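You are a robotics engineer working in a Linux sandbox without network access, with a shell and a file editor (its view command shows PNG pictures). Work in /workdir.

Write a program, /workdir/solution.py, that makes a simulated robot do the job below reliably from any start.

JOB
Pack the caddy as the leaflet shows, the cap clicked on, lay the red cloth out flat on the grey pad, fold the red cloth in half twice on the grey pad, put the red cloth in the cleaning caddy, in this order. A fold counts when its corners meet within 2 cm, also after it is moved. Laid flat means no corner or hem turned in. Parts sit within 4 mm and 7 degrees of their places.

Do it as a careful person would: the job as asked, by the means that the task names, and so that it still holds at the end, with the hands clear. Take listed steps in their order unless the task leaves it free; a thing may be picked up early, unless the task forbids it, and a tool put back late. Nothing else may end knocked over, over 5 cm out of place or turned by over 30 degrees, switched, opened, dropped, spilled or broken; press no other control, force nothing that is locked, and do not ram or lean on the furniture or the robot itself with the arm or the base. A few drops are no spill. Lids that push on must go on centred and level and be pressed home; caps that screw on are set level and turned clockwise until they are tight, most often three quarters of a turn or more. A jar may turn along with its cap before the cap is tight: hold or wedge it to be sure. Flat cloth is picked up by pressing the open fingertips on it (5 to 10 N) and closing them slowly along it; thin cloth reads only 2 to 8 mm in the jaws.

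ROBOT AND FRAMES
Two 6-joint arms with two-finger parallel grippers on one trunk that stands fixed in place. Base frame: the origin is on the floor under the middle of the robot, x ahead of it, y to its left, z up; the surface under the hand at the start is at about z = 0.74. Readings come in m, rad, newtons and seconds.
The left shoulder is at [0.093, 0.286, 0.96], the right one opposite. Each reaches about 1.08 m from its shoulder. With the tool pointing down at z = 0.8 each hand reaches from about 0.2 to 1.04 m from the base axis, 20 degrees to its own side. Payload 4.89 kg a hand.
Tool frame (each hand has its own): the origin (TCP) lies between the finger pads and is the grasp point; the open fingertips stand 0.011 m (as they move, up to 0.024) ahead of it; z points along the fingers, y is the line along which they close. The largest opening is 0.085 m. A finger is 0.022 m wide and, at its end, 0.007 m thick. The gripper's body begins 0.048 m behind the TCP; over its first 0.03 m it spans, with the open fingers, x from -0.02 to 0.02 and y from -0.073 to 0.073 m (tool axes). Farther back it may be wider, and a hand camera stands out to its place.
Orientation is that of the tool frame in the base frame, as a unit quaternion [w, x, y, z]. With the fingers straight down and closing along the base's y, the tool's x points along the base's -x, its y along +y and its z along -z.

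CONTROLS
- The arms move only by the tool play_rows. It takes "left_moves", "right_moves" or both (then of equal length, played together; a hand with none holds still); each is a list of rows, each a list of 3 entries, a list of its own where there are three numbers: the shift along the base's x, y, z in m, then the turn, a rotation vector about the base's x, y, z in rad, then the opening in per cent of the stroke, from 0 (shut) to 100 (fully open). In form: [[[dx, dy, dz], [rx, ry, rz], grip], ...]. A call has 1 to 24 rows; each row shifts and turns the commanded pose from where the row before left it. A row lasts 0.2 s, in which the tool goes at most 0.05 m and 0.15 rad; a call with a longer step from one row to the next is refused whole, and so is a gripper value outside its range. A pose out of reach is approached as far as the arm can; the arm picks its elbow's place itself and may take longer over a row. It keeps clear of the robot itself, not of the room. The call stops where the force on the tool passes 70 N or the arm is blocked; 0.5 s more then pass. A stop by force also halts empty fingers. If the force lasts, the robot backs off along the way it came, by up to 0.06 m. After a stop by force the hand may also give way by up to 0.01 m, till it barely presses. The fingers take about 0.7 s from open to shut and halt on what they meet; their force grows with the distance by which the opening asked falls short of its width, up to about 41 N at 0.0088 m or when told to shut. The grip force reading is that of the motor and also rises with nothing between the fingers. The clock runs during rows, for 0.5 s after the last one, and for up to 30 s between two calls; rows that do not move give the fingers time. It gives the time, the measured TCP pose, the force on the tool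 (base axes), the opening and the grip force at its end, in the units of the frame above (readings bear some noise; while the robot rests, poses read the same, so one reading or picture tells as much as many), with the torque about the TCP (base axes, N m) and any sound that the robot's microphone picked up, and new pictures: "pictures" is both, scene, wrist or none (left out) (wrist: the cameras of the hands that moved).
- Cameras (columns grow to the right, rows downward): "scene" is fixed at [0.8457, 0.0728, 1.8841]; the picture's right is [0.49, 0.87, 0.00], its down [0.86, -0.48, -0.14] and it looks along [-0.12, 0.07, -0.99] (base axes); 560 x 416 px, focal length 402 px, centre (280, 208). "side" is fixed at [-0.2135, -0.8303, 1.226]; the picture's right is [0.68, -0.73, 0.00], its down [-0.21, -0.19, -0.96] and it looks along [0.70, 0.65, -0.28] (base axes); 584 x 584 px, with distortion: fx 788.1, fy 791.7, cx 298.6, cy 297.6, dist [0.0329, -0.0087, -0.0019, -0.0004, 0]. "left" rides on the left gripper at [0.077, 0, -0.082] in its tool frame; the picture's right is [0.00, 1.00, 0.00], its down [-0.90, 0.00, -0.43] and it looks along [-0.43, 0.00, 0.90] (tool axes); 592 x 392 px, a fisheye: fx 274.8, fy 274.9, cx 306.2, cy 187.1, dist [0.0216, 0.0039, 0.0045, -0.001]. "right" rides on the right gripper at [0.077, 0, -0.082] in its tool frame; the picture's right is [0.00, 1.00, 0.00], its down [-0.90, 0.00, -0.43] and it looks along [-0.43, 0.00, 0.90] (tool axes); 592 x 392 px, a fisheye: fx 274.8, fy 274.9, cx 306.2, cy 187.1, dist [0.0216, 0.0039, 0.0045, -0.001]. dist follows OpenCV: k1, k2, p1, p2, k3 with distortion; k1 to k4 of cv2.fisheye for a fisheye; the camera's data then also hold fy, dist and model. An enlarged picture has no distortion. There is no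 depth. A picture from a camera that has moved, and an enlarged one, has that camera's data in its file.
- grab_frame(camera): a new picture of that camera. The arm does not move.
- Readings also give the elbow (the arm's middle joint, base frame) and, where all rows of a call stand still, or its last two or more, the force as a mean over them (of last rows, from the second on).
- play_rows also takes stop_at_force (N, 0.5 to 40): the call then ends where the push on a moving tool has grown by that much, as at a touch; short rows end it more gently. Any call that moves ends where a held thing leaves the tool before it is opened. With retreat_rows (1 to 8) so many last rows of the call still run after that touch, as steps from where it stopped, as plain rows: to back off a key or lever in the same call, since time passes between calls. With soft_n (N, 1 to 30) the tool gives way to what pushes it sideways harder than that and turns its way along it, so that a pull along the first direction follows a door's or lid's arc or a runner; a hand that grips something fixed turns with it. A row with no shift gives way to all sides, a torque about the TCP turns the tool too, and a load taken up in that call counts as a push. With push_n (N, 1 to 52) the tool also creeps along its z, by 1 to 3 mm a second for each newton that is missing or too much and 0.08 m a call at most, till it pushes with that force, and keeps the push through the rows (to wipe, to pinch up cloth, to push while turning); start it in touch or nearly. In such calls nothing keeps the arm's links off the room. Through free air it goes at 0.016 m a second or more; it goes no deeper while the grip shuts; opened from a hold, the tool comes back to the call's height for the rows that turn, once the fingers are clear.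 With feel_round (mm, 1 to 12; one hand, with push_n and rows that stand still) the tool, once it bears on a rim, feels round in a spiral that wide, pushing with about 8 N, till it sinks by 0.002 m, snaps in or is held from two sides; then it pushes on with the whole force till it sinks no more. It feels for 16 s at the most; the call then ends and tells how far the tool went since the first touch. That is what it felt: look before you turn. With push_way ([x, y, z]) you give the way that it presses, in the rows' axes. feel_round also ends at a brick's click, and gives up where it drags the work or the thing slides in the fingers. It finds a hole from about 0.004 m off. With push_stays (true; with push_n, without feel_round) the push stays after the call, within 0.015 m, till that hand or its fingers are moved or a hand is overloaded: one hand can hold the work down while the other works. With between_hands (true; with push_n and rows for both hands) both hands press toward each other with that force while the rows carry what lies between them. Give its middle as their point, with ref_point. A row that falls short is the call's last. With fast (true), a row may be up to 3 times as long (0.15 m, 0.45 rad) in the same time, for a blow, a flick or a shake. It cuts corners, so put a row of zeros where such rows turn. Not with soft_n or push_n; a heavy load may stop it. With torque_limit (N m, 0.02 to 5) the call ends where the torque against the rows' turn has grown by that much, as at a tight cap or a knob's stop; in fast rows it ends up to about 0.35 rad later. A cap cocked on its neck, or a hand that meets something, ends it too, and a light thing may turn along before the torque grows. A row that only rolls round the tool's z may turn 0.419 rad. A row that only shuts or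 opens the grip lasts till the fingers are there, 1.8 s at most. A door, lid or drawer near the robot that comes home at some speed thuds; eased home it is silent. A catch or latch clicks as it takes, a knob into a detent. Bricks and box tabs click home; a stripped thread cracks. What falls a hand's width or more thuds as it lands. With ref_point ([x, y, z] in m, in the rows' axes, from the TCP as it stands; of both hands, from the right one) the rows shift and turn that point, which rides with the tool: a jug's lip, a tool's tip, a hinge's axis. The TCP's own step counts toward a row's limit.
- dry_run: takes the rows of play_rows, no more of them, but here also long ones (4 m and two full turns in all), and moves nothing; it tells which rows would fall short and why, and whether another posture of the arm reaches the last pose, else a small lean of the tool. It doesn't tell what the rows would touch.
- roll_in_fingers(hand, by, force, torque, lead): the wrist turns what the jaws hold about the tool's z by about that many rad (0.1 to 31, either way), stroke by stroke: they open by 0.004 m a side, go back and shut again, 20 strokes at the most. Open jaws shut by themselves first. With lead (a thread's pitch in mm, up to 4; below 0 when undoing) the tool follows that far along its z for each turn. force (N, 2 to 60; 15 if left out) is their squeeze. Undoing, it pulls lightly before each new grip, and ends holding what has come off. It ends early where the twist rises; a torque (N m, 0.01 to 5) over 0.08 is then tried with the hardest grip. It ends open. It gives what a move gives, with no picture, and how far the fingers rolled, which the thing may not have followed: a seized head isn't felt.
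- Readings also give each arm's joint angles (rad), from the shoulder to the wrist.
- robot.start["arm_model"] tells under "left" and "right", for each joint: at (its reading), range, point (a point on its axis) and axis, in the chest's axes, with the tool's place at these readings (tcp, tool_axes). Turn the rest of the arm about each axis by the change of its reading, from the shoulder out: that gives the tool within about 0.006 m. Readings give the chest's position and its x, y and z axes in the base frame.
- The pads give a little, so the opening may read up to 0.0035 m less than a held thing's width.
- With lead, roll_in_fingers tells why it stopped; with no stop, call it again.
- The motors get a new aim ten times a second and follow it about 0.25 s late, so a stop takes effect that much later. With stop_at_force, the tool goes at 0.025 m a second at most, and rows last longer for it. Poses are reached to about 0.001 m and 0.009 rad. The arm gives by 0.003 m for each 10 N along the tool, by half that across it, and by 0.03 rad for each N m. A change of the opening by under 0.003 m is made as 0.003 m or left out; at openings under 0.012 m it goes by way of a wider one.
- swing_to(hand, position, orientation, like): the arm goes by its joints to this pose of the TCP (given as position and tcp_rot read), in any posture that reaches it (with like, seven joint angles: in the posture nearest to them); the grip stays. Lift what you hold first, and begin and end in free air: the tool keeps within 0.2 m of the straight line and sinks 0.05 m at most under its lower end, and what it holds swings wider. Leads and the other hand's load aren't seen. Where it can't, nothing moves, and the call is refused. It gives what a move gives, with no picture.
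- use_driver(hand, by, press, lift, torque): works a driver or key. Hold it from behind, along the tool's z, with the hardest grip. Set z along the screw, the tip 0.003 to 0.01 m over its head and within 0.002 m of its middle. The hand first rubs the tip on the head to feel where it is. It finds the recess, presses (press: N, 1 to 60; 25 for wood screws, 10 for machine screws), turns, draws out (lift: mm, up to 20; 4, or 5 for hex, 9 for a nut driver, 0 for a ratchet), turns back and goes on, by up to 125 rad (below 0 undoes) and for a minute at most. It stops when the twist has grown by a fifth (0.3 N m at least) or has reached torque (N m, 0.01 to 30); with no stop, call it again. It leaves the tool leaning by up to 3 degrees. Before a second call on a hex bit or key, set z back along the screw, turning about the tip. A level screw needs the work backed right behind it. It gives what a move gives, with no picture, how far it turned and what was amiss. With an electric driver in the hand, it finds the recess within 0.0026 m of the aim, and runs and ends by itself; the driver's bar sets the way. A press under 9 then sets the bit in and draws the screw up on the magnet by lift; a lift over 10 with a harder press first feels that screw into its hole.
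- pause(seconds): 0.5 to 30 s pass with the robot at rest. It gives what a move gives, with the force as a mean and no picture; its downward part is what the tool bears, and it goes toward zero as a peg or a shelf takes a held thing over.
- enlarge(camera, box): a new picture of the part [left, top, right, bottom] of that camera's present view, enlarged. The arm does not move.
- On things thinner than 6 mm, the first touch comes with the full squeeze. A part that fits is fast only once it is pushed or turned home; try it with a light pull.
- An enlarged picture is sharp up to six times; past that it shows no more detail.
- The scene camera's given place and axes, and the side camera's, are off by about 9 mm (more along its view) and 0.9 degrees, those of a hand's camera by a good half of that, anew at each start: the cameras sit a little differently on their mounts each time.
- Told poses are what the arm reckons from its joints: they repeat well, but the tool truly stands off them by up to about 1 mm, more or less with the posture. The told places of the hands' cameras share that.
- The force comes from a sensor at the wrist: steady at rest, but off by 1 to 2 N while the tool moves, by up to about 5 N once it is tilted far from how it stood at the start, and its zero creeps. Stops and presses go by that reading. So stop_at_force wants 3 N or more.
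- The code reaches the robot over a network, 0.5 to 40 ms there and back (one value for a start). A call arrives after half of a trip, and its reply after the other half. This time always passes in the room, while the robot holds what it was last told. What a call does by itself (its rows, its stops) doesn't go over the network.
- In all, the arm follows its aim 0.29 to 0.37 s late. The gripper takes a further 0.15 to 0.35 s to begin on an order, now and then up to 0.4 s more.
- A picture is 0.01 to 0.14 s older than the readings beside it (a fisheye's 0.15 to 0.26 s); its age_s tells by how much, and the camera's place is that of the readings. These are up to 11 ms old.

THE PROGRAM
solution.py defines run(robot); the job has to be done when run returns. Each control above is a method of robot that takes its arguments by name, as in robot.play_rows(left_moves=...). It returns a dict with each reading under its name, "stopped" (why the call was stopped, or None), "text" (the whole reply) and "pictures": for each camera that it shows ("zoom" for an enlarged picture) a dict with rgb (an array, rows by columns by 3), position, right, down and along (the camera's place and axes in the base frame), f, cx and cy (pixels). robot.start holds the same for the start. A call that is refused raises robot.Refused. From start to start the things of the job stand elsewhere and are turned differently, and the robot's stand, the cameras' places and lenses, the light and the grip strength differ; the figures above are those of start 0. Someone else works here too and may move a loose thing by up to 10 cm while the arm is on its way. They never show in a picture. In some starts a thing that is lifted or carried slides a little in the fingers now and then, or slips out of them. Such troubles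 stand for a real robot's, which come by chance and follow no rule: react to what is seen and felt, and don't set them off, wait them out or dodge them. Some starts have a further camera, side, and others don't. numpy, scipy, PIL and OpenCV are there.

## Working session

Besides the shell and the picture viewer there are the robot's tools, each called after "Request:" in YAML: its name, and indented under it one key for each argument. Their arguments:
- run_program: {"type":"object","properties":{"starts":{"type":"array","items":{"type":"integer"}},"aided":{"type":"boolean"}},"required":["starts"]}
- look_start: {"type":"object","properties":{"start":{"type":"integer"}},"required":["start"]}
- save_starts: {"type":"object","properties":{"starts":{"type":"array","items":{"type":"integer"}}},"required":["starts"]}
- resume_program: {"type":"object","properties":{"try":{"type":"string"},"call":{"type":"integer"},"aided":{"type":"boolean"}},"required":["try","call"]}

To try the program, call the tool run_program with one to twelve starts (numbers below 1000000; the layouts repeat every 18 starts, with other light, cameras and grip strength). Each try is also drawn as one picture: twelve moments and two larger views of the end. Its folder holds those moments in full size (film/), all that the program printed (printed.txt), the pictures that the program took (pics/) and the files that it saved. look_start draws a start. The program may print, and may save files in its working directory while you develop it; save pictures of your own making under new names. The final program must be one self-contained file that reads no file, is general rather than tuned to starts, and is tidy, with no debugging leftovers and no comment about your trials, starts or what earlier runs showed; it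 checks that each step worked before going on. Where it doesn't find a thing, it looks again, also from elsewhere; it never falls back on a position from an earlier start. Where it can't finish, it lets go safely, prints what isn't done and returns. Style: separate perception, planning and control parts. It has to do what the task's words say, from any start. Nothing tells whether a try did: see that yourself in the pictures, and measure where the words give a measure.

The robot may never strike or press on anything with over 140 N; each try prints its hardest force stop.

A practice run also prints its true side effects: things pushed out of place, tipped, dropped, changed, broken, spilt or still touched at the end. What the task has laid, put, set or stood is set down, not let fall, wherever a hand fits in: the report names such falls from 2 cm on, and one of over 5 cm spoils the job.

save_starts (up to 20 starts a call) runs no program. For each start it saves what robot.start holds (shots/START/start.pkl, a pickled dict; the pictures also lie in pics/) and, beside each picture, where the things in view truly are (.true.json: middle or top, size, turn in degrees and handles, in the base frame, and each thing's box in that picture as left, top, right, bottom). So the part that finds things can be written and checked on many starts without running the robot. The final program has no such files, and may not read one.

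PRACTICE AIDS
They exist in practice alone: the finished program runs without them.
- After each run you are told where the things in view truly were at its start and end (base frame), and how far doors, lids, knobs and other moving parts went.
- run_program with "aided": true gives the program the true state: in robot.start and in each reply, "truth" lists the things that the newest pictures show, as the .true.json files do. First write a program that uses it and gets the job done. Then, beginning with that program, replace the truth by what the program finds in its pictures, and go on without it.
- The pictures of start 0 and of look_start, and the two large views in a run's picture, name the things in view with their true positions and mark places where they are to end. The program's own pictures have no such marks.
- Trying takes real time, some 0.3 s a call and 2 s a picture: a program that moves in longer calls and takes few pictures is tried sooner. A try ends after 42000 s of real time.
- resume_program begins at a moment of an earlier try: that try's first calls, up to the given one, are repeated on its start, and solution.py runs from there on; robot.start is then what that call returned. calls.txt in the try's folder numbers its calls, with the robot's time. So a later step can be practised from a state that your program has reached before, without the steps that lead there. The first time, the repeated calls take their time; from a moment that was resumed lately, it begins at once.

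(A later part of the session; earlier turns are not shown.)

```bash
cd /workdir/dev; wc -l src/*.py; ls; cat src/60_holds.py
```

```text
    26 src/00_head.py
   110 src/10_geom.py
   182 src/20_camera.py
   137 src/25_edges.py
   180 src/30_fixtures.py
   256 src/35_parts.py
   155 src/40_cloth.py
   125 src/50_kin.py
   127 src/55_room.py
   146 src/57_grasps.py
   328 src/60_holds.py
   137 src/70_ctl.py
   225 src/72_survey.py
   194 src/75_pack.py
   182 src/80_fold.py
  2510 total
b1.py
b2.py
b3.py
build.py
c1.py
dbg.py
e1.py
e2.py
e3.py
e4.py
e5.py
e6.py
e7.py
e8.py
ed.py
f1.py
fake.py
grid.py
lib.py
mk.py
mont.py
see.sh
src
t
t_bot.py
t_cal.py
t_cloth.py
t_col.py
t_data.py
t_end.py
t_heap.py
t_heaps.py
t_held.py
t_hem.py
t_inhand.py
t_inhand2.py
t_lay.py
t_meas.py
t_parts.py
t_plan.py
t_sheet.py
tools.py
x_cloth.py
# ======================================================================================
# Planning: pinches of the cloth, and the ways along which it is carried
# ======================================================================================

SIDES = {"left": 1.0, "right": -1.0}
PINCH_GAP, PINCH_HOVER = 0.042, 0.04
P = dict(run=0.03, over=0.035, pitch=0.5, first=1, inset=0.029)  #D


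class Hold:
    """Where a hand's shut fingertips are, the hand's yaw, and its tilt as a rotation vector.

    draw is how far the hand goes along its closing line while the jaws shut on the cloth.
    """

    def __init__(self, point, yaw, tilt=(0.0, 0.0, 0.0), draw=0.0):
        self.p, self.yaw, self.tilt, self.draw = np.array(point, float), yaw, np.array(tilt, float), draw

    @classmethod
    def of(cls, pose):
        axis = np.cross(-UP, pose.R[:, 2])
        tilt = unit(axis) * math.atan2(np.linalg.norm(axis), -pose.R[2, 2])
        hold = cls(pose.p, bearing(-(turn(-tilt) @ pose.R)[:, 0]), tilt)
        return hold.shifted(pose.p - hold.pose().p)

    @property
    def line(self):
        return heading(self.yaw + math.pi / 2)

    def at(self, point):
        return Hold(point, self.yaw, self.tilt, self.draw)

    def shifted(self, shift):
        return self.at(self.p + shift)

    def tilted(self, tilt):
        return Hold(self.p, self.yaw, self.tilt + tilt, self.draw)

    def opened(self):
        return self.shifted(-self.draw * self.line)

    def toward(self, other, part):
        return Hold(self.p + part * (other.p - self.p), self.yaw + part * (other.yaw - self.yaw),
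                    self.tilt + part * (other.tilt - self.tilt), other.draw)

    def pose(self, gap=0.0):
        """The tool's pose, with the lowest edge of its fingertips at the hold's height."""
        R = turn(self.tilt) @ tool_axes(self.yaw)
        dip = 0.009 * abs(R[2, 0]) + (gap / 2 + 0.003) * abs(R[2, 1])
        return Pose(self.p - finger_reach(gap) * R[:, 2] + dip * UP, R)


def shifted(holds, shift):
    return {hand: hold.shifted(shift) for hand, hold in holds.items()}


def middle_of(holds):
    return np.mean([hold.p for hold in holds.values()], axis=0)


def inward(holds):
    """For each hand the level direction toward the other; none for a hand that works alone."""
    return {hand: unit(at_height(middle_of(holds) - hold.p, 0.0)) for hand, hold in holds.items()}


def spanned(holds, span):
    """Two holds, this far apart about their middle."""
    return {h: holds[h].at(middle_of(holds) - span / 2 * way) for h, way in inward(holds).items()}


def course(start, end, count, rise=1.0):
    """Holds from start to end, two hands as if joined by a rod; a rise over 1 changes height late."""
    first, last = middle_of(start), middle_of(end)

    def hold(hand, t):
        a, b = (start[hand].p - first)[:2], (end[hand].p - last)[:2]
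        arm = (1 - t) * np.linalg.norm(a) + t * np.linalg.norm(b)
        point = first + t * (last - first) + arm * heading(bearing(a) + t * wrap(bearing(b) - bearing(a)))
        return start[hand].toward(end[hand], t).at(at_height(point, start[hand].toward(end[hand], t ** rise).p[2]))

    return [{hand: hold(hand, t) for hand in start} for t in np.arange(1, count + 1) / count]


class Pinch:
    """Where the middle of the open fingers is set, and the heading along which they close."""

    def __init__(self, point, line, cost=0.0):
        self.p, self.line, self.cost = point, line, cost


class Grab:
    """Two places by which to lift the cloth, each with the pinches that would do there.

    The cloth lies toward body from them; unseen is how much of the held hem may lie beyond them unseen.
    A pinch leaves a pleat, which falls open if it is let go over the table's edge: that is to drape.
    """

    def __init__(self, places, body, unseen, drape=False):
        self.places, self.body, self.unseen, self.drape = places, body, unseen, drape


def hem_grab(hem, drape):
    """Holds near the ends of a hem, best with the fingers closing across it."""
    places = []
    for along, end in ((P["run"], 1.0), (hem.length - P["run"], -1.0)):
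        point, out = hem.at(along)
        places.append([Pinch(point - inset * out, bearing(out) + end * skew, cost)
                       for inset, skew, cost in ((P["inset"], 0.0, 0.0), (0.029, math.pi / 4, 3.0),
                                                 (0.032, -math.pi / 4, 4.0), (0.016, math.pi / 2, 5.0))])
    body = np.cross(UP, unit(places[1][0].p - places[0][0].p))
    return Grab(places, body, max(CLOTH_SIDE - hem.length, 0.0), drape)


def rough_grab(sheet, angle):
    """Holds at the cloth's two ends along a heading, whatever part of it lies there."""
    middle, places = sheet.outline.mean(0), []
    for tip in sheet.ends(heading(angle)):
        pinches = []
        for inset, line in itertools.product((0.028, 0.04, 0.055), np.arange(4) * math.pi / 4):
            point = tip + inset * unit(middle - tip)
            if sheet.depth(point + np.outer([0.025, 0.0, -0.025], heading(line))).min() > 0.002:
                pinches.append(Pinch(point, line, 25 * inset))
        places.append(pinches[:5])
    if not all(places):
        return None
    body = np.cross(UP, unit(places[1][0].p - places[0][0].p))
    return Grab(places, body * math.copysign(1.0, body @ (middle - places[0][0].p)), 0.15)


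def spreading_grabs(sheet):
    """Ways to lift the cloth so that it opens: long hems first, then its far ends."""
    hems = sheet.hems()
    angles = sorted(np.arange(8) * math.pi / 8, key=lambda a: -np.ptp(sheet.outline @ heading(a)))
    grabs = [hem_grab(hem, hem.length > 0.22 and sheet.area > 0.5 * CLOTH_SIDE ** 2)
             for hem in hems if hem.merit > 0.085 and hem.length > 0.15]
    return grabs + list(filter(None, (rough_grab(sheet, angle) for angle in angles)))


class Carry:
    """A plan for the cloth: the holds at which it is pinched and let go, and the way it is laid."""

    def __init__(self, cost, start, end, way):
        self.cost, self.start, self.end, self.way = cost, start, end, way

    def hanging(self, holds, back, height):
        """Upright holds this far short of the given ones, and this much higher."""
        return {h: hold.shifted(height * UP - back * self.way).tilted(-hold.tilt) for h, hold in holds.items()}

    def aloft(self, holds, height=0.335):
        """The holds from which the whole hanging cloth is laid."""
        return self.hanging(holds, 0.31, height)


class ClothPlanner:
    """Finds postures in which the hands hold the cloth, clear of the room and of each other."""

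    def __init__(self, arms, room):
        self.arms, self.room = arms, room
        self.boxes = Boxes(room.boxes(cloth=False))

    def options(self, hand, hold, level):
        """(cost, hold, balls) for each lean that the hand can take; level keeps both fingertips down."""
        arm, options = self.arms[hand], []
        axes = [(0.0, hold.line)] + ([] if level else [(1.5, heading(hold.yaw))])
        for (cost, axis), lean in itertools.product(axes, np.arange(-0.72, 0.73, 0.09)):
            leaning = hold.tilted(lean * axis)
            shut, wide = leaning.pose(), leaning.opened().pose(PINCH_GAP)
            if arm.reaches(shut, 0.012) and arm.reaches(wide.raised(PINCH_HOVER), 0.008):
                free = self.boxes.gap(arm.balls(wide, PINCH_GAP))
                if free > 0.004:
                    options.append((cost + 3 * lean ** 2 + 40 * max(0.015 - free, 0.0), leaning,
                                    arm.balls(shut, 0.02)))
        return sorted(options, key=lambda option: option[0])

    @staticmethod
    def together(options):
        """The cheapest of the hands' options that leave room for each other: its cost and holds."""
        for choice in sorted(itertools.product(*options.values()), key=lambda c: sum(o[0] for o in c)):
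            if len(choice) == 1 or ball_gap(choice[0][2], choice[1][2]) > 0.012:
                return sum(o[0] for o in choice), {h: o[1] for h, o in zip(options, choice)}
        return np.inf, None

    def carries(self, pinches, motion, way, cost=0.0):
        """The cheapest ways to pinch the cloth and to let it go after a motion, which is a Pose."""
        swing, choices = bearing(motion.R[:, 0]), {}
        steady = (inward({hand: options[0] for hand, options in pinches.items()}) if len(pinches) > 1
                  else dict.fromkeys(pinches, -way @ motion.R))
        for hand in pinches:
            arm, choices[hand] = self.arms[hand], []
            for pinch, side in itertools.product(pinches[hand], (1, -1)):
                start = Hold(pinch.p, pinch.line + side * math.pi / 2)
                start.draw = PINCH_GAP / 2 * start.line @ steady[hand]
                start.p += start.draw * start.line
                end = Hold(motion.apply(start.p), start.yaw + swing, draw=start.draw)
                roll = arm.roll(start.pose()) - swing + wrap(arm.outward(end.p) - arm.outward(start.p))
                if abs(roll) < arm.roll_limit - 0.3:
                    first, last = self.options(hand, start, True), self.options(hand, end, False)
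                    if first and last:
                        choices[hand].append((pinch.cost + first[0][0] + last[0][0], pinch.cost, first, last))
        carries = []
        for choice in sorted(itertools.product(*choices.values()), key=lambda c: sum(o[0] for o in c)):
            if len(carries) > 2 and sum(o[0] for o in choice) > min(c.cost for c in carries) - cost:
                break
            a, start = self.together({h: o[2] for h, o in zip(choices, choice)})
            b, end = self.together({h: o[3] for h, o in zip(choices, choice)}) if start else (a, None)
            if end:
                carries.append(Carry(cost + a + b + sum(o[1] for o in choice), start, end, way))
        return carries

    def feasible(self, carries, steps):
        """The cheapest carry for which the hands can follow the holds that steps(carry) gives."""
        return next((carry for carry in sorted(carries, key=lambda c: c.cost)[:12]
                     if all(map(self.allows, steps(carry)))), None)

    def allows(self, holds):
        try:
            return bool(self.poses(holds))
        except Trouble:
            return False

    def spreading(self, grab):
        """How to lift the cloth by a grab and lay it toward the robot, with the same face up if possible."""
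        pad, points = self.room.pad, np.array([place[0].p for place in grab.places])
        short = self.room.brink + P["over"] if grab.drape else 0.13 + min(grab.unseen / 4, 0.025)
        goal, way = pad.apply([-short, 0.005 + min(grab.unseen / 2, 0.055), 0.002]), -pad.R[:, 0]
        for body in (grab.body, -grab.body):
            swing = wrap(bearing(-way) - bearing(body))
            if abs(swing) < 2.0:
                R = turn(UP * swing)
                order = 1 if (R @ (points[0] - points[1])) @ pad.R[:, 1] > 0 else -1
                carry = self.feasible(
                    self.carries(dict(zip(HANDS, grab.places[::order])), Pose(goal - R @ points.mean(0), R), way),
                    lambda c: course(c.start, c.aloft(c.end), 10, 0.5) + course(c.aloft(c.end), c.end, 6))
                if carry:
                    carry.flip = body is not grab.body  #D
                    return carry
        return None

    def sliding(self, quad):
        """The holds by which the shut fingertips draw the cloth onto the pad by its far hem."""
        pad = self.room.pad
        now = Pose(at_height((quad.corners[0] + quad.corners[1]) / 2, pad.p[2]), turn(UP * bearing(quad.outs[0])))
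        aside = quad.lengths[0] / 2 - 0.035
        for yaw in (0.0, 0.6, -0.6):
            start, end = ({h: Hold(pose.apply([-0.022, side * aside, 0.0]), bearing(pose.R[:, 0]) + side * yaw)
                           for h, side in SIDES.items()} for pose in (now, pad @ Pose([CLOTH_SIDE / 2, 0.0, 0.0])))
            steps = [start] + course(start, end, 14)
            if all(map(self.allows, steps)):
                return steps
        raise Trouble("the hands have no room to slide the cloth")

    def hauling(self, grab):
        """How one hand lifts the cloth by a place of a grab and trails it onto the pad."""
        carries = []
        for hand, place in itertools.product(HANDS, grab.places):
            goal = self.room.pad.apply([-0.13, 0.14, 0.004])
            carries += self.carries({hand: place}, Pose(goal - place[0].p), np.zeros(3))
        return self.feasible(carries, lambda c: self.trailing(c.start))

    def trailing(self, holds):
        """The holds by which one hand takes the cloth aloft and lays it across the pad."""
        high, end = ({h: Hold(self.room.pad.apply(point), hold.yaw) for h, hold in holds.items()}
                     for point in ([0.09, -0.02, 0.34], [-0.13, 0.14, 0.004]))
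        return course(holds, high, 14, 0.4) + course(high, end, 16)

    def folding(self, quad, edges):
        """How to lift the cloth by its middle line and lay it, doubled, toward one of these edges."""
        pad, corners, carries = self.room.pad, quad.corners, []
        for edge in edges:
            ends = np.array([corners[edge] + corners[edge - 1], corners[edge - 3] + corners[edge - 2]]) / 2
            across = unit(ends[1] - ends[0])
            ends += np.outer([0.017, -0.017], across)
            way, out = pad.R @ heading(edge * math.pi / 2), np.cross(across, UP)
            R = turn(UP * wrap(bearing(way) - bearing(out)))
            motion = Pose(pad.apply([0.0, 0.01, 0.006]) + 0.062 * way - R @ ends.mean(0), R)
            for order in (1, -1):
                carries += self.carries({h: [Pinch(p, bearing(out))] for h, p in zip(HANDS, ends[::order])},
                                        motion, way)
        return self.feasible(carries, lambda c: self.doubling(c, c.start))

    @staticmethod
    def doubling(carry, holds):
        """The holds by which the pinched middle line rises, goes back and is laid forward."""
        up, back = shifted(carry.start, 0.145 * UP), shifted(carry.end, 0.14 * UP - 0.185 * carry.way)
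        end = {h: hold.tilted(P["pitch"] * np.cross(UP, carry.way)) for h, hold in carry.end.items()}
        return course(holds, up, 8) + course(up, back, 7) + course(back, end, 16, 1.3)

    def stowing(self, quad, spine):
        """How to lift the folded cloth by the edge that is its spine and lay it in the tray."""
        caddy, out, carries = self.room.caddy, quad.outs[spine], []
        point = (quad.corners[spine] + quad.corners[spine - 3]) / 2 - 0.03 * out
        for way in (caddy.R[:, 1], -caddy.R[:, 1]):
            R = turn(UP * (bearing(way) - bearing(out)))
            goal = caddy.apply(Caddy.TRAY_MIDDLE + 0.005 * UP) + 0.044 * way
            carries += self.carries({"right": [Pinch(point, bearing(out))]}, Pose(goal - R @ point, R), way,
                                    abs(bearing(R[:, 0])))
        return self.feasible(carries, lambda c: self.ferrying(c, c.start))

    @staticmethod
    def ferrying(carry, holds):
        """The holds by which the folded cloth rises, goes over to the tray and is laid in it."""
        up, over = shifted(holds, 0.16 * UP), carry.hanging(carry.end, 0.112, 0.18)
        down = shifted(over, -0.08 * UP)
        return course(holds, up, 9) + course(up, over, 16) + course(over, down, 6) + course(down, carry.end, 14, 1.3)

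    def poses(self, holds, gap=0.0):
        """Poses for these holds, leaning as little more as reach and room demand."""
        for apart in np.arange(0.0, 0.7, 0.06):
            poses = {}
            for (hand, hold), way in zip(holds.items(), inward(holds).values()):
                arm = self.arms[hand]
                outward = np.cross(heading(arm.outward(hold.p)), UP)
                leaning = (hold.tilted(apart * np.cross(UP, -way) + lean * outward).pose(gap)
                           for lean in np.arange(0.0, 1.2, 0.03))
                poses[hand] = next((pose for pose in leaning if arm.reaches(pose, 0.005)), None)
                if poses[hand] is None:
                    raise Trouble("the %s hand does not reach where the cloth has to go" % hand)
            balls = [self.arms[h].balls(pose, gap) for h, pose in poses.items()]
            if min(map(self.boxes.gap, balls)) < 0.002:
                break
            if len(balls) == 1 or ball_gap(*balls) > 0.008:
                return poses
        raise Trouble("the hands have no room to carry the cloth")

    def path(self, steps, gaps=0.0):
        """For each hand, the poses for a list of holds."""
        poses = [self.poses(holds, gap) for holds, gap in zip(steps, np.broadcast_to(gaps, len(steps)))]
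        return {hand: [step[hand] for step in poses] for hand in poses[0]}
```

```bash
cd /workdir/dev; cat src/80_fold.py; cat c1.py; cat f1.py
```

```text
# ======================================================================================
# Control: spreading, folding and stowing the cloth
# ======================================================================================

PINCH_FORCE = 7.0


class Folder:
    """Handles the cloth."""

    def __init__(self, rig, room, survey):
        self.rig, self.room, self.survey = rig, room, survey
        self.planner = ClothPlanner(rig.arms, room)

    def inspect(self):
        sheet = self.survey.cloth()
        self.planner = ClothPlanner(self.rig.arms, self.room)
        return sheet

    def holding(self, hand):
        return self.rig.asked[hand] == 0.0 and 0.0012 < self.rig.gap(hand) < 0.03

    def follow(self, steps, gaps=None, **options):
        """Takes the hands through a list of holds; returns the last."""
        path = self.planner.path(steps, 0.0 if gaps is None else gaps)
        self.rig.move(path, None if gaps is None else dict.fromkeys(path, gaps), **options)
        return steps[-1]

    def carry(self, steps, **options):
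        """The same with the cloth in the fingers."""
        holds = self.follow(steps, **options)
        if not all(map(self.holding, holds)):
            raise Trouble("the cloth has slipped from the fingers")
        return holds

    def press(self, hand, force):
        """Lowers the hand from just over the cloth till it pushes on it."""
        rig = self.rig
        idle = rig.force(hand)[2]
        for _ in range(3):
            rig.grip({hand: rig.asked[hand]}, rows=6, push_n=force, push_way=[0, 0, -1])
            if rig.force(hand)[2] - idle > 0.65 * force:
                break
        log("  press", hand, balance(rig, hand))  #D

    def pinch(self, holds):
        """Presses the open fingertips on the cloth, shuts them along it and lifts it a little."""
        rig, empty, lifted = self.rig, list(holds), {}
        for hand in sorted(holds, key=lambda h: -holds[h].p[0]):
            rig.travel(hand, holds[hand].opened().pose(PINCH_GAP).raised(PINCH_HOVER), PINCH_GAP)
        for gap in PINCH_GAP + np.array([0.0, 0.006, 0.012]):
            for hand in empty:
                pose = holds[hand].opened().pose(gap)
                if gap > PINCH_GAP:
                    rig.move({hand: pose.raised(PINCH_HOVER)}, {hand: gap}, step=0.01)
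                rig.move({hand: pose.raised(0.004)}, step=0.01, stop_at_force=5.0)
                self.press(hand, PINCH_FORCE)
            self.gather({hand: holds[hand] for hand in empty}, gap)
            lifted.update({h: holds[h].at(Hold.of(rig.pose(h)).p + 0.018 * UP) for h in empty})
            try:
                rig.move({h: lifted[h].pose() for h in empty}, step=0.005)
            except Stopped:
                rig.rest()
            pinched(rig, holds)  #D
            empty = [hand for hand in holds if not self.holding(hand)]
            if not empty:
                return lifted
        raise Trouble("the fingers did not catch the cloth")

    def gather(self, holds, gap):
        """Shuts the pressed fingers slowly, rubbing a little; they rise as they grow longer."""
        rig, parts = self.rig, np.minimum(np.arange(1, 14) / 10, 1.0)
        gaps = np.where(gap * (1 - parts) > 0.012, gap * (1 - parts), 0.0)
        rig.play({h: [rig.pose(h).shifted(t * (hold.draw * hold.line + 0.0016 * UP)
                                          + 0.0006 * (i % 2) * heading(hold.yaw)) for i, t in enumerate(parts)]
                  for h, hold in holds.items()}, dict.fromkeys(holds, gaps))

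    def unpinch(self, holds):
        """Opens the fingers on the cloth as they were shut, which smooths the pinch out, and lifts them."""
        opened = {h: hold.opened() for h, hold in holds.items()}
        self.follow([holds] + course(holds, opened, 7), PINCH_GAP * np.minimum(np.arange(2, 10) / 7, 1.0))
        self.follow([shifted(opened, PINCH_HOVER * UP)], [PINCH_GAP])

    def spread(self, grab):
        """Lifts the cloth by a grab, draws it taut and lays it over the pad; tells whether it could."""
        rig, planner = self.rig, self.planner
        carry = planner.spreading(grab)
        if carry is None:
            return False
        planned(self, carry)  #D
        holds = self.pinch(carry.start)
        span = min(np.linalg.norm(holds["left"].p - holds["right"].p) - 0.002, 0.25)
        holds = self.carry(course(holds, carry.aloft(spanned(carry.end, span)), 20, 0.5))
        if span < 0.22:
            rig.rest()
            apart = course(holds, spanned(holds, 0.42), int((0.42 - span) / 0.005))
            self.carry([holds] + list(itertools.takewhile(planner.allows, apart)), stop_at_force=3.0)
            span = np.linalg.norm(Hold.of(rig.pose("left")).p - Hold.of(rig.pose("right")).p) - 0.003
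        hung(rig, span)  #D
        end = shifted(spanned(carry.end, span), max(span / 2 - 0.15, 0.0) * self.room.pad.R[:, 1])
        high, low = carry.aloft(end), shifted(end, 0.014 * UP - 0.035 * carry.way)
        touching = carry.aloft(end, 0.27 + min(grab.unseen / 3, 0.05))
        self.carry(course(high, touching, 3) + course(touching, low, 18, 1.1) + course(low, end, 3))
        tipshot(rig, end, "down")  #D
        self.unpinch(end)
        tipshot(rig, end, "up", -0.04, 0.15)  #D
        if grab.drape: hung(rig, 0)  #D
        return True

    def haul(self, grab):
        """Trails the cloth onto the pad with one hand; tells whether it could."""
        carry = self.planner.hauling(grab)
        if carry:
            planned(self, carry)  #D
            self.unpinch(self.carry(self.planner.trailing(self.pinch(carry.start))))
        return carry is not None

    def fold(self, quad, edges):
        """Folds the cloth in half; returns the edge at which the fold then lies."""
        carry = self.planner.folding(quad, edges)
        if carry is None:
            raise Trouble("the hands cannot reach the cloth's middle line")
        planned(self, carry)  #D
        holds = self.carry(self.planner.doubling(carry, self.pinch(carry.start)))
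        corners_now(self.rig, "down")  #D
        self.rig.grip(dict.fromkeys(holds, 0.022))
        past = shifted(holds, 0.045 * carry.way - 0.003 * UP)
        self.follow(course(holds, past, 6) + [shifted(past, PINCH_HOVER * UP)], [0.022] * 7)
        return round(bearing(carry.way) / (math.pi / 2)) % 4

    def stow(self, quad, spine):
        """Lays the folded cloth in the caddy's tray."""
        carry = self.planner.stowing(quad, spine)
        if carry is None:
            raise Trouble("the hand cannot take the folded cloth to the tray")
        planned(self, carry)  #D
        steps = self.planner.ferrying(carry, self.pinch(carry.start))
        self.carry(steps[:25]); hung(self.rig, 0); steps = steps[25:]  #D
        self.unpinch(self.carry(steps))

    def pat(self, quad, index):
        """Pushes a raised corner over and presses it down."""
        rig, tip = self.rig, at_height(quad.corners[index], self.room.pad.p[2])
        out = unit(at_height(tip - quad.middle, 0.0))
        hand = HANDS[bool(tip[1] < quad.middle[1])]
        yaw = wrap(bearing(out) + math.pi / 2, math.pi)
        stages = [{hand: Hold(tip - inside * out + height * UP, yaw)}
                  for inside, height in ((0.075, PINCH_HOVER), (0.075, 0.014), (0.035, 0.012), (0.018, 0.004))]
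        rig.park(other_hand(hand))
        rig.travel(hand, self.planner.poses(stages[0])[hand], 0.0)
        self.follow([holds for a, b in zip(stages, stages[1:]) for holds in course(a, b, 4)])
        self.press(hand, 6.0)
        self.follow([shifted(stages[-1], PINCH_HOVER * UP)])

    def slide(self, quad):
        """Draws the draped cloth back onto the pad, under the shut fingertips."""
        rig, steps = self.rig, self.planner.sliding(quad)
        for hand, pose in self.planner.poses(shifted(steps[0], PINCH_HOVER * UP)).items():
            rig.travel(hand, pose, 0.0)
        self.follow(course(shifted(steps[0], PINCH_HOVER * UP), shifted(steps[0], 0.005 * UP), 3))
        for hand in HANDS:
            self.press(hand, 4.0)
        depth = {h: (Hold.of(rig.pose(h)).p[2] - steps[0][h].p[2]) * UP for h in HANDS}
        steps = [{h: hold.shifted(depth[h]) for h, hold in holds.items()} for holds in steps]
        self.follow(steps + steps[-1:])
        self.follow([shifted(steps[-1], PINCH_HOVER * UP)])

    def put_down(self):
        """Frees the hands after trouble; cloth that hangs from one of them is laid on the pad."""
        rig, pad = self.rig, self.room.pad
        holder = next((hand for hand in HANDS[::-1] if self.holding(hand)
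                       and rig.pose(hand).p[2] > pad.p[2] + 0.07), None)
        for hand in HANDS:
            if hand != holder and np.linalg.norm(rig.pose(hand).p - PARKING[hand].p) > 0.01:
                rig.grip({hand: max(rig.gap(hand), 0.03)})
                rig.move({hand: rig.arms[hand].drawn_in(rig.pose(hand).raised(0.05))})
                rig.park(hand)
        if holder:
            try:
                self.follow(self.planner.trailing({holder: Hold.of(rig.pose(holder))}))
            finally:
                self.unpinch({holder: Hold.of(rig.pose(holder))})
def variant(robot):
    c = truth('red cloth')['centre']
    table = {(0.791, 0.266): dict(run=0.03, over=0.035, first=1), (0.752, 0.245): dict(run=0.03, over=0.02, first=0), (0.792, 0.27): dict(run=0.03, over=0.035, first=1),
             (0.798, 0.196): dict(run=0.02, over=0.035, first=1), (0.76, 0.238): dict(run=0.02, over=0.05, first=1, pitch=0.0), (0.806, 0.258): dict(run=0.03, over=0.035, first=0)}
    return table[min(table, key=lambda k: math.hypot(k[0] - c[0], k[1] - c[1]))]
def flat(f, q):
    return f.sheet.area > 0.93 * CLOTH_SIDE ** 2 and q.lengths.min() > 0.28 and q.dents.max() < 0.012 and q.blunt.max() < 0.03
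def cloth_job(f, most=4):
    rig = f.rig
    q = quad_seen(f, 'r0')
    for k in range(most):
        try:
            grabs = spreading_grabs(f.sheet)
            g = next((g for g in grabs if f.spread(g)), None)
            if g is None: any(map(f.haul, grabs))
            elif g.drape:
                q = quad_seen(f, 'draped'); f.slide(q)
        except Trouble as t:
            log('TROUBLE', t); f.put_down()
        q = quad_seen(f, 'r%d' % (k + 1))
        if flat(f, q): break
    else: return
    checkpoint(rig, 'spread')
    if q.blunt.max() > 0.010:
        for i in np.flatnonzero(q.blunt > 0.010): f.pat(q, i)
        q = quad_seen(f, 'patted')
    checkpoint(rig, 'flat')
    e = f.fold(q, (1, 3) if P['first'] else (0, 2)); q = quad_seen(f, 'fold1'); log(corner_spread(rig)); checkpoint(rig, 'fold1')
    e = f.fold(q, ((e + 1) % 4, (e + 3) % 4)); q = quad_seen(f, 'fold2'); log(corner_spread(rig)); checkpoint(rig, 'folded')
    f.stow(q, e); q = quad_seen(f, 'stowed'); log(corner_spread(rig))
def run(robot):
    note(robot.start); P.update(variant(robot)); log(P); LIMIT[0] = 620
    room = Room(); rig = Rig(robot, room); survey = Survey(rig, room)
    try:
        survey.begin(); room.packed = set(PARTS); room.caddy = Caddy.spot(rig.look('scene'), room.table); checkpoint(rig, 'begin')
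        cloth_job(Folder(rig, room, survey))
    except Exception:
        log(traceback.format_exc())
def one_pinch(f, hand, hold, gap, force):
    rig = f.rig; pose = hold.opened().pose(gap)
    rig.move({hand: pose.raised(0.004)}, step=0.01, stop_at_force=5.0)
    if force: f.press(hand, force)
    tipshot(rig, [hand], 'open', 0, 0.14)
    f.gather({hand: hold}, gap)
def body(rig, room, survey):
    f = Folder(rig, room, survey); q = quad_seen(f, 'fold1')
    carry = f.planner.folding(q, (0, 2)); planned(f, carry)
    A, B = 'right', 'left'; s = carry.start; across = unit(s[B].p - s[A].p)
    s[A] = s[A].shifted(-0.005 * across); s[B] = s[B].shifted(-0.008 * across).tilted(0.12 * np.cross(UP, across))
    rig.travel(A, s[A].pose(PINCH_GAP).raised(PINCH_HOVER), PINCH_GAP)
    rig.travel(B, s[B].pose(0.06).raised(0.06), 0.06)
    one_pinch(f, A, s[A], PINCH_GAP, 7.0); tipshot(rig, [B, A], 'a0', -0.05, 0.2); shot(rig, 'a0')
    for h in (0.025, 0.05):
        rig.move({A: s[A].shifted(h * UP + h * h / 0.25 * across).pose()}, step=0.008); tipshot(rig, [B], 'a%d' % (h * 1000), -0.05, 0.2); shot(rig, 'a%d' % (h * 1000))
    one_pinch(f, B, s[B], 0.06, 3.0); tipshot(rig, [B], 'b0', 0, 0.14); shot(rig, 'b0')
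    holds = {A: s[A].shifted(0.05 * UP), B: s[B].shifted(0.05 * UP)}
    f.follow(course({h: Hold.of(rig.pose(h)) for h in holds}, holds, 1)[-1:] if 0 else [holds], step=0.008); shot(rig, 'both')
    up = shifted(holds, 0.1 * UP); f.follow(course(holds, up, 6)); shot(rig, 'up', room.pad.p + 0.08 * UP)
```

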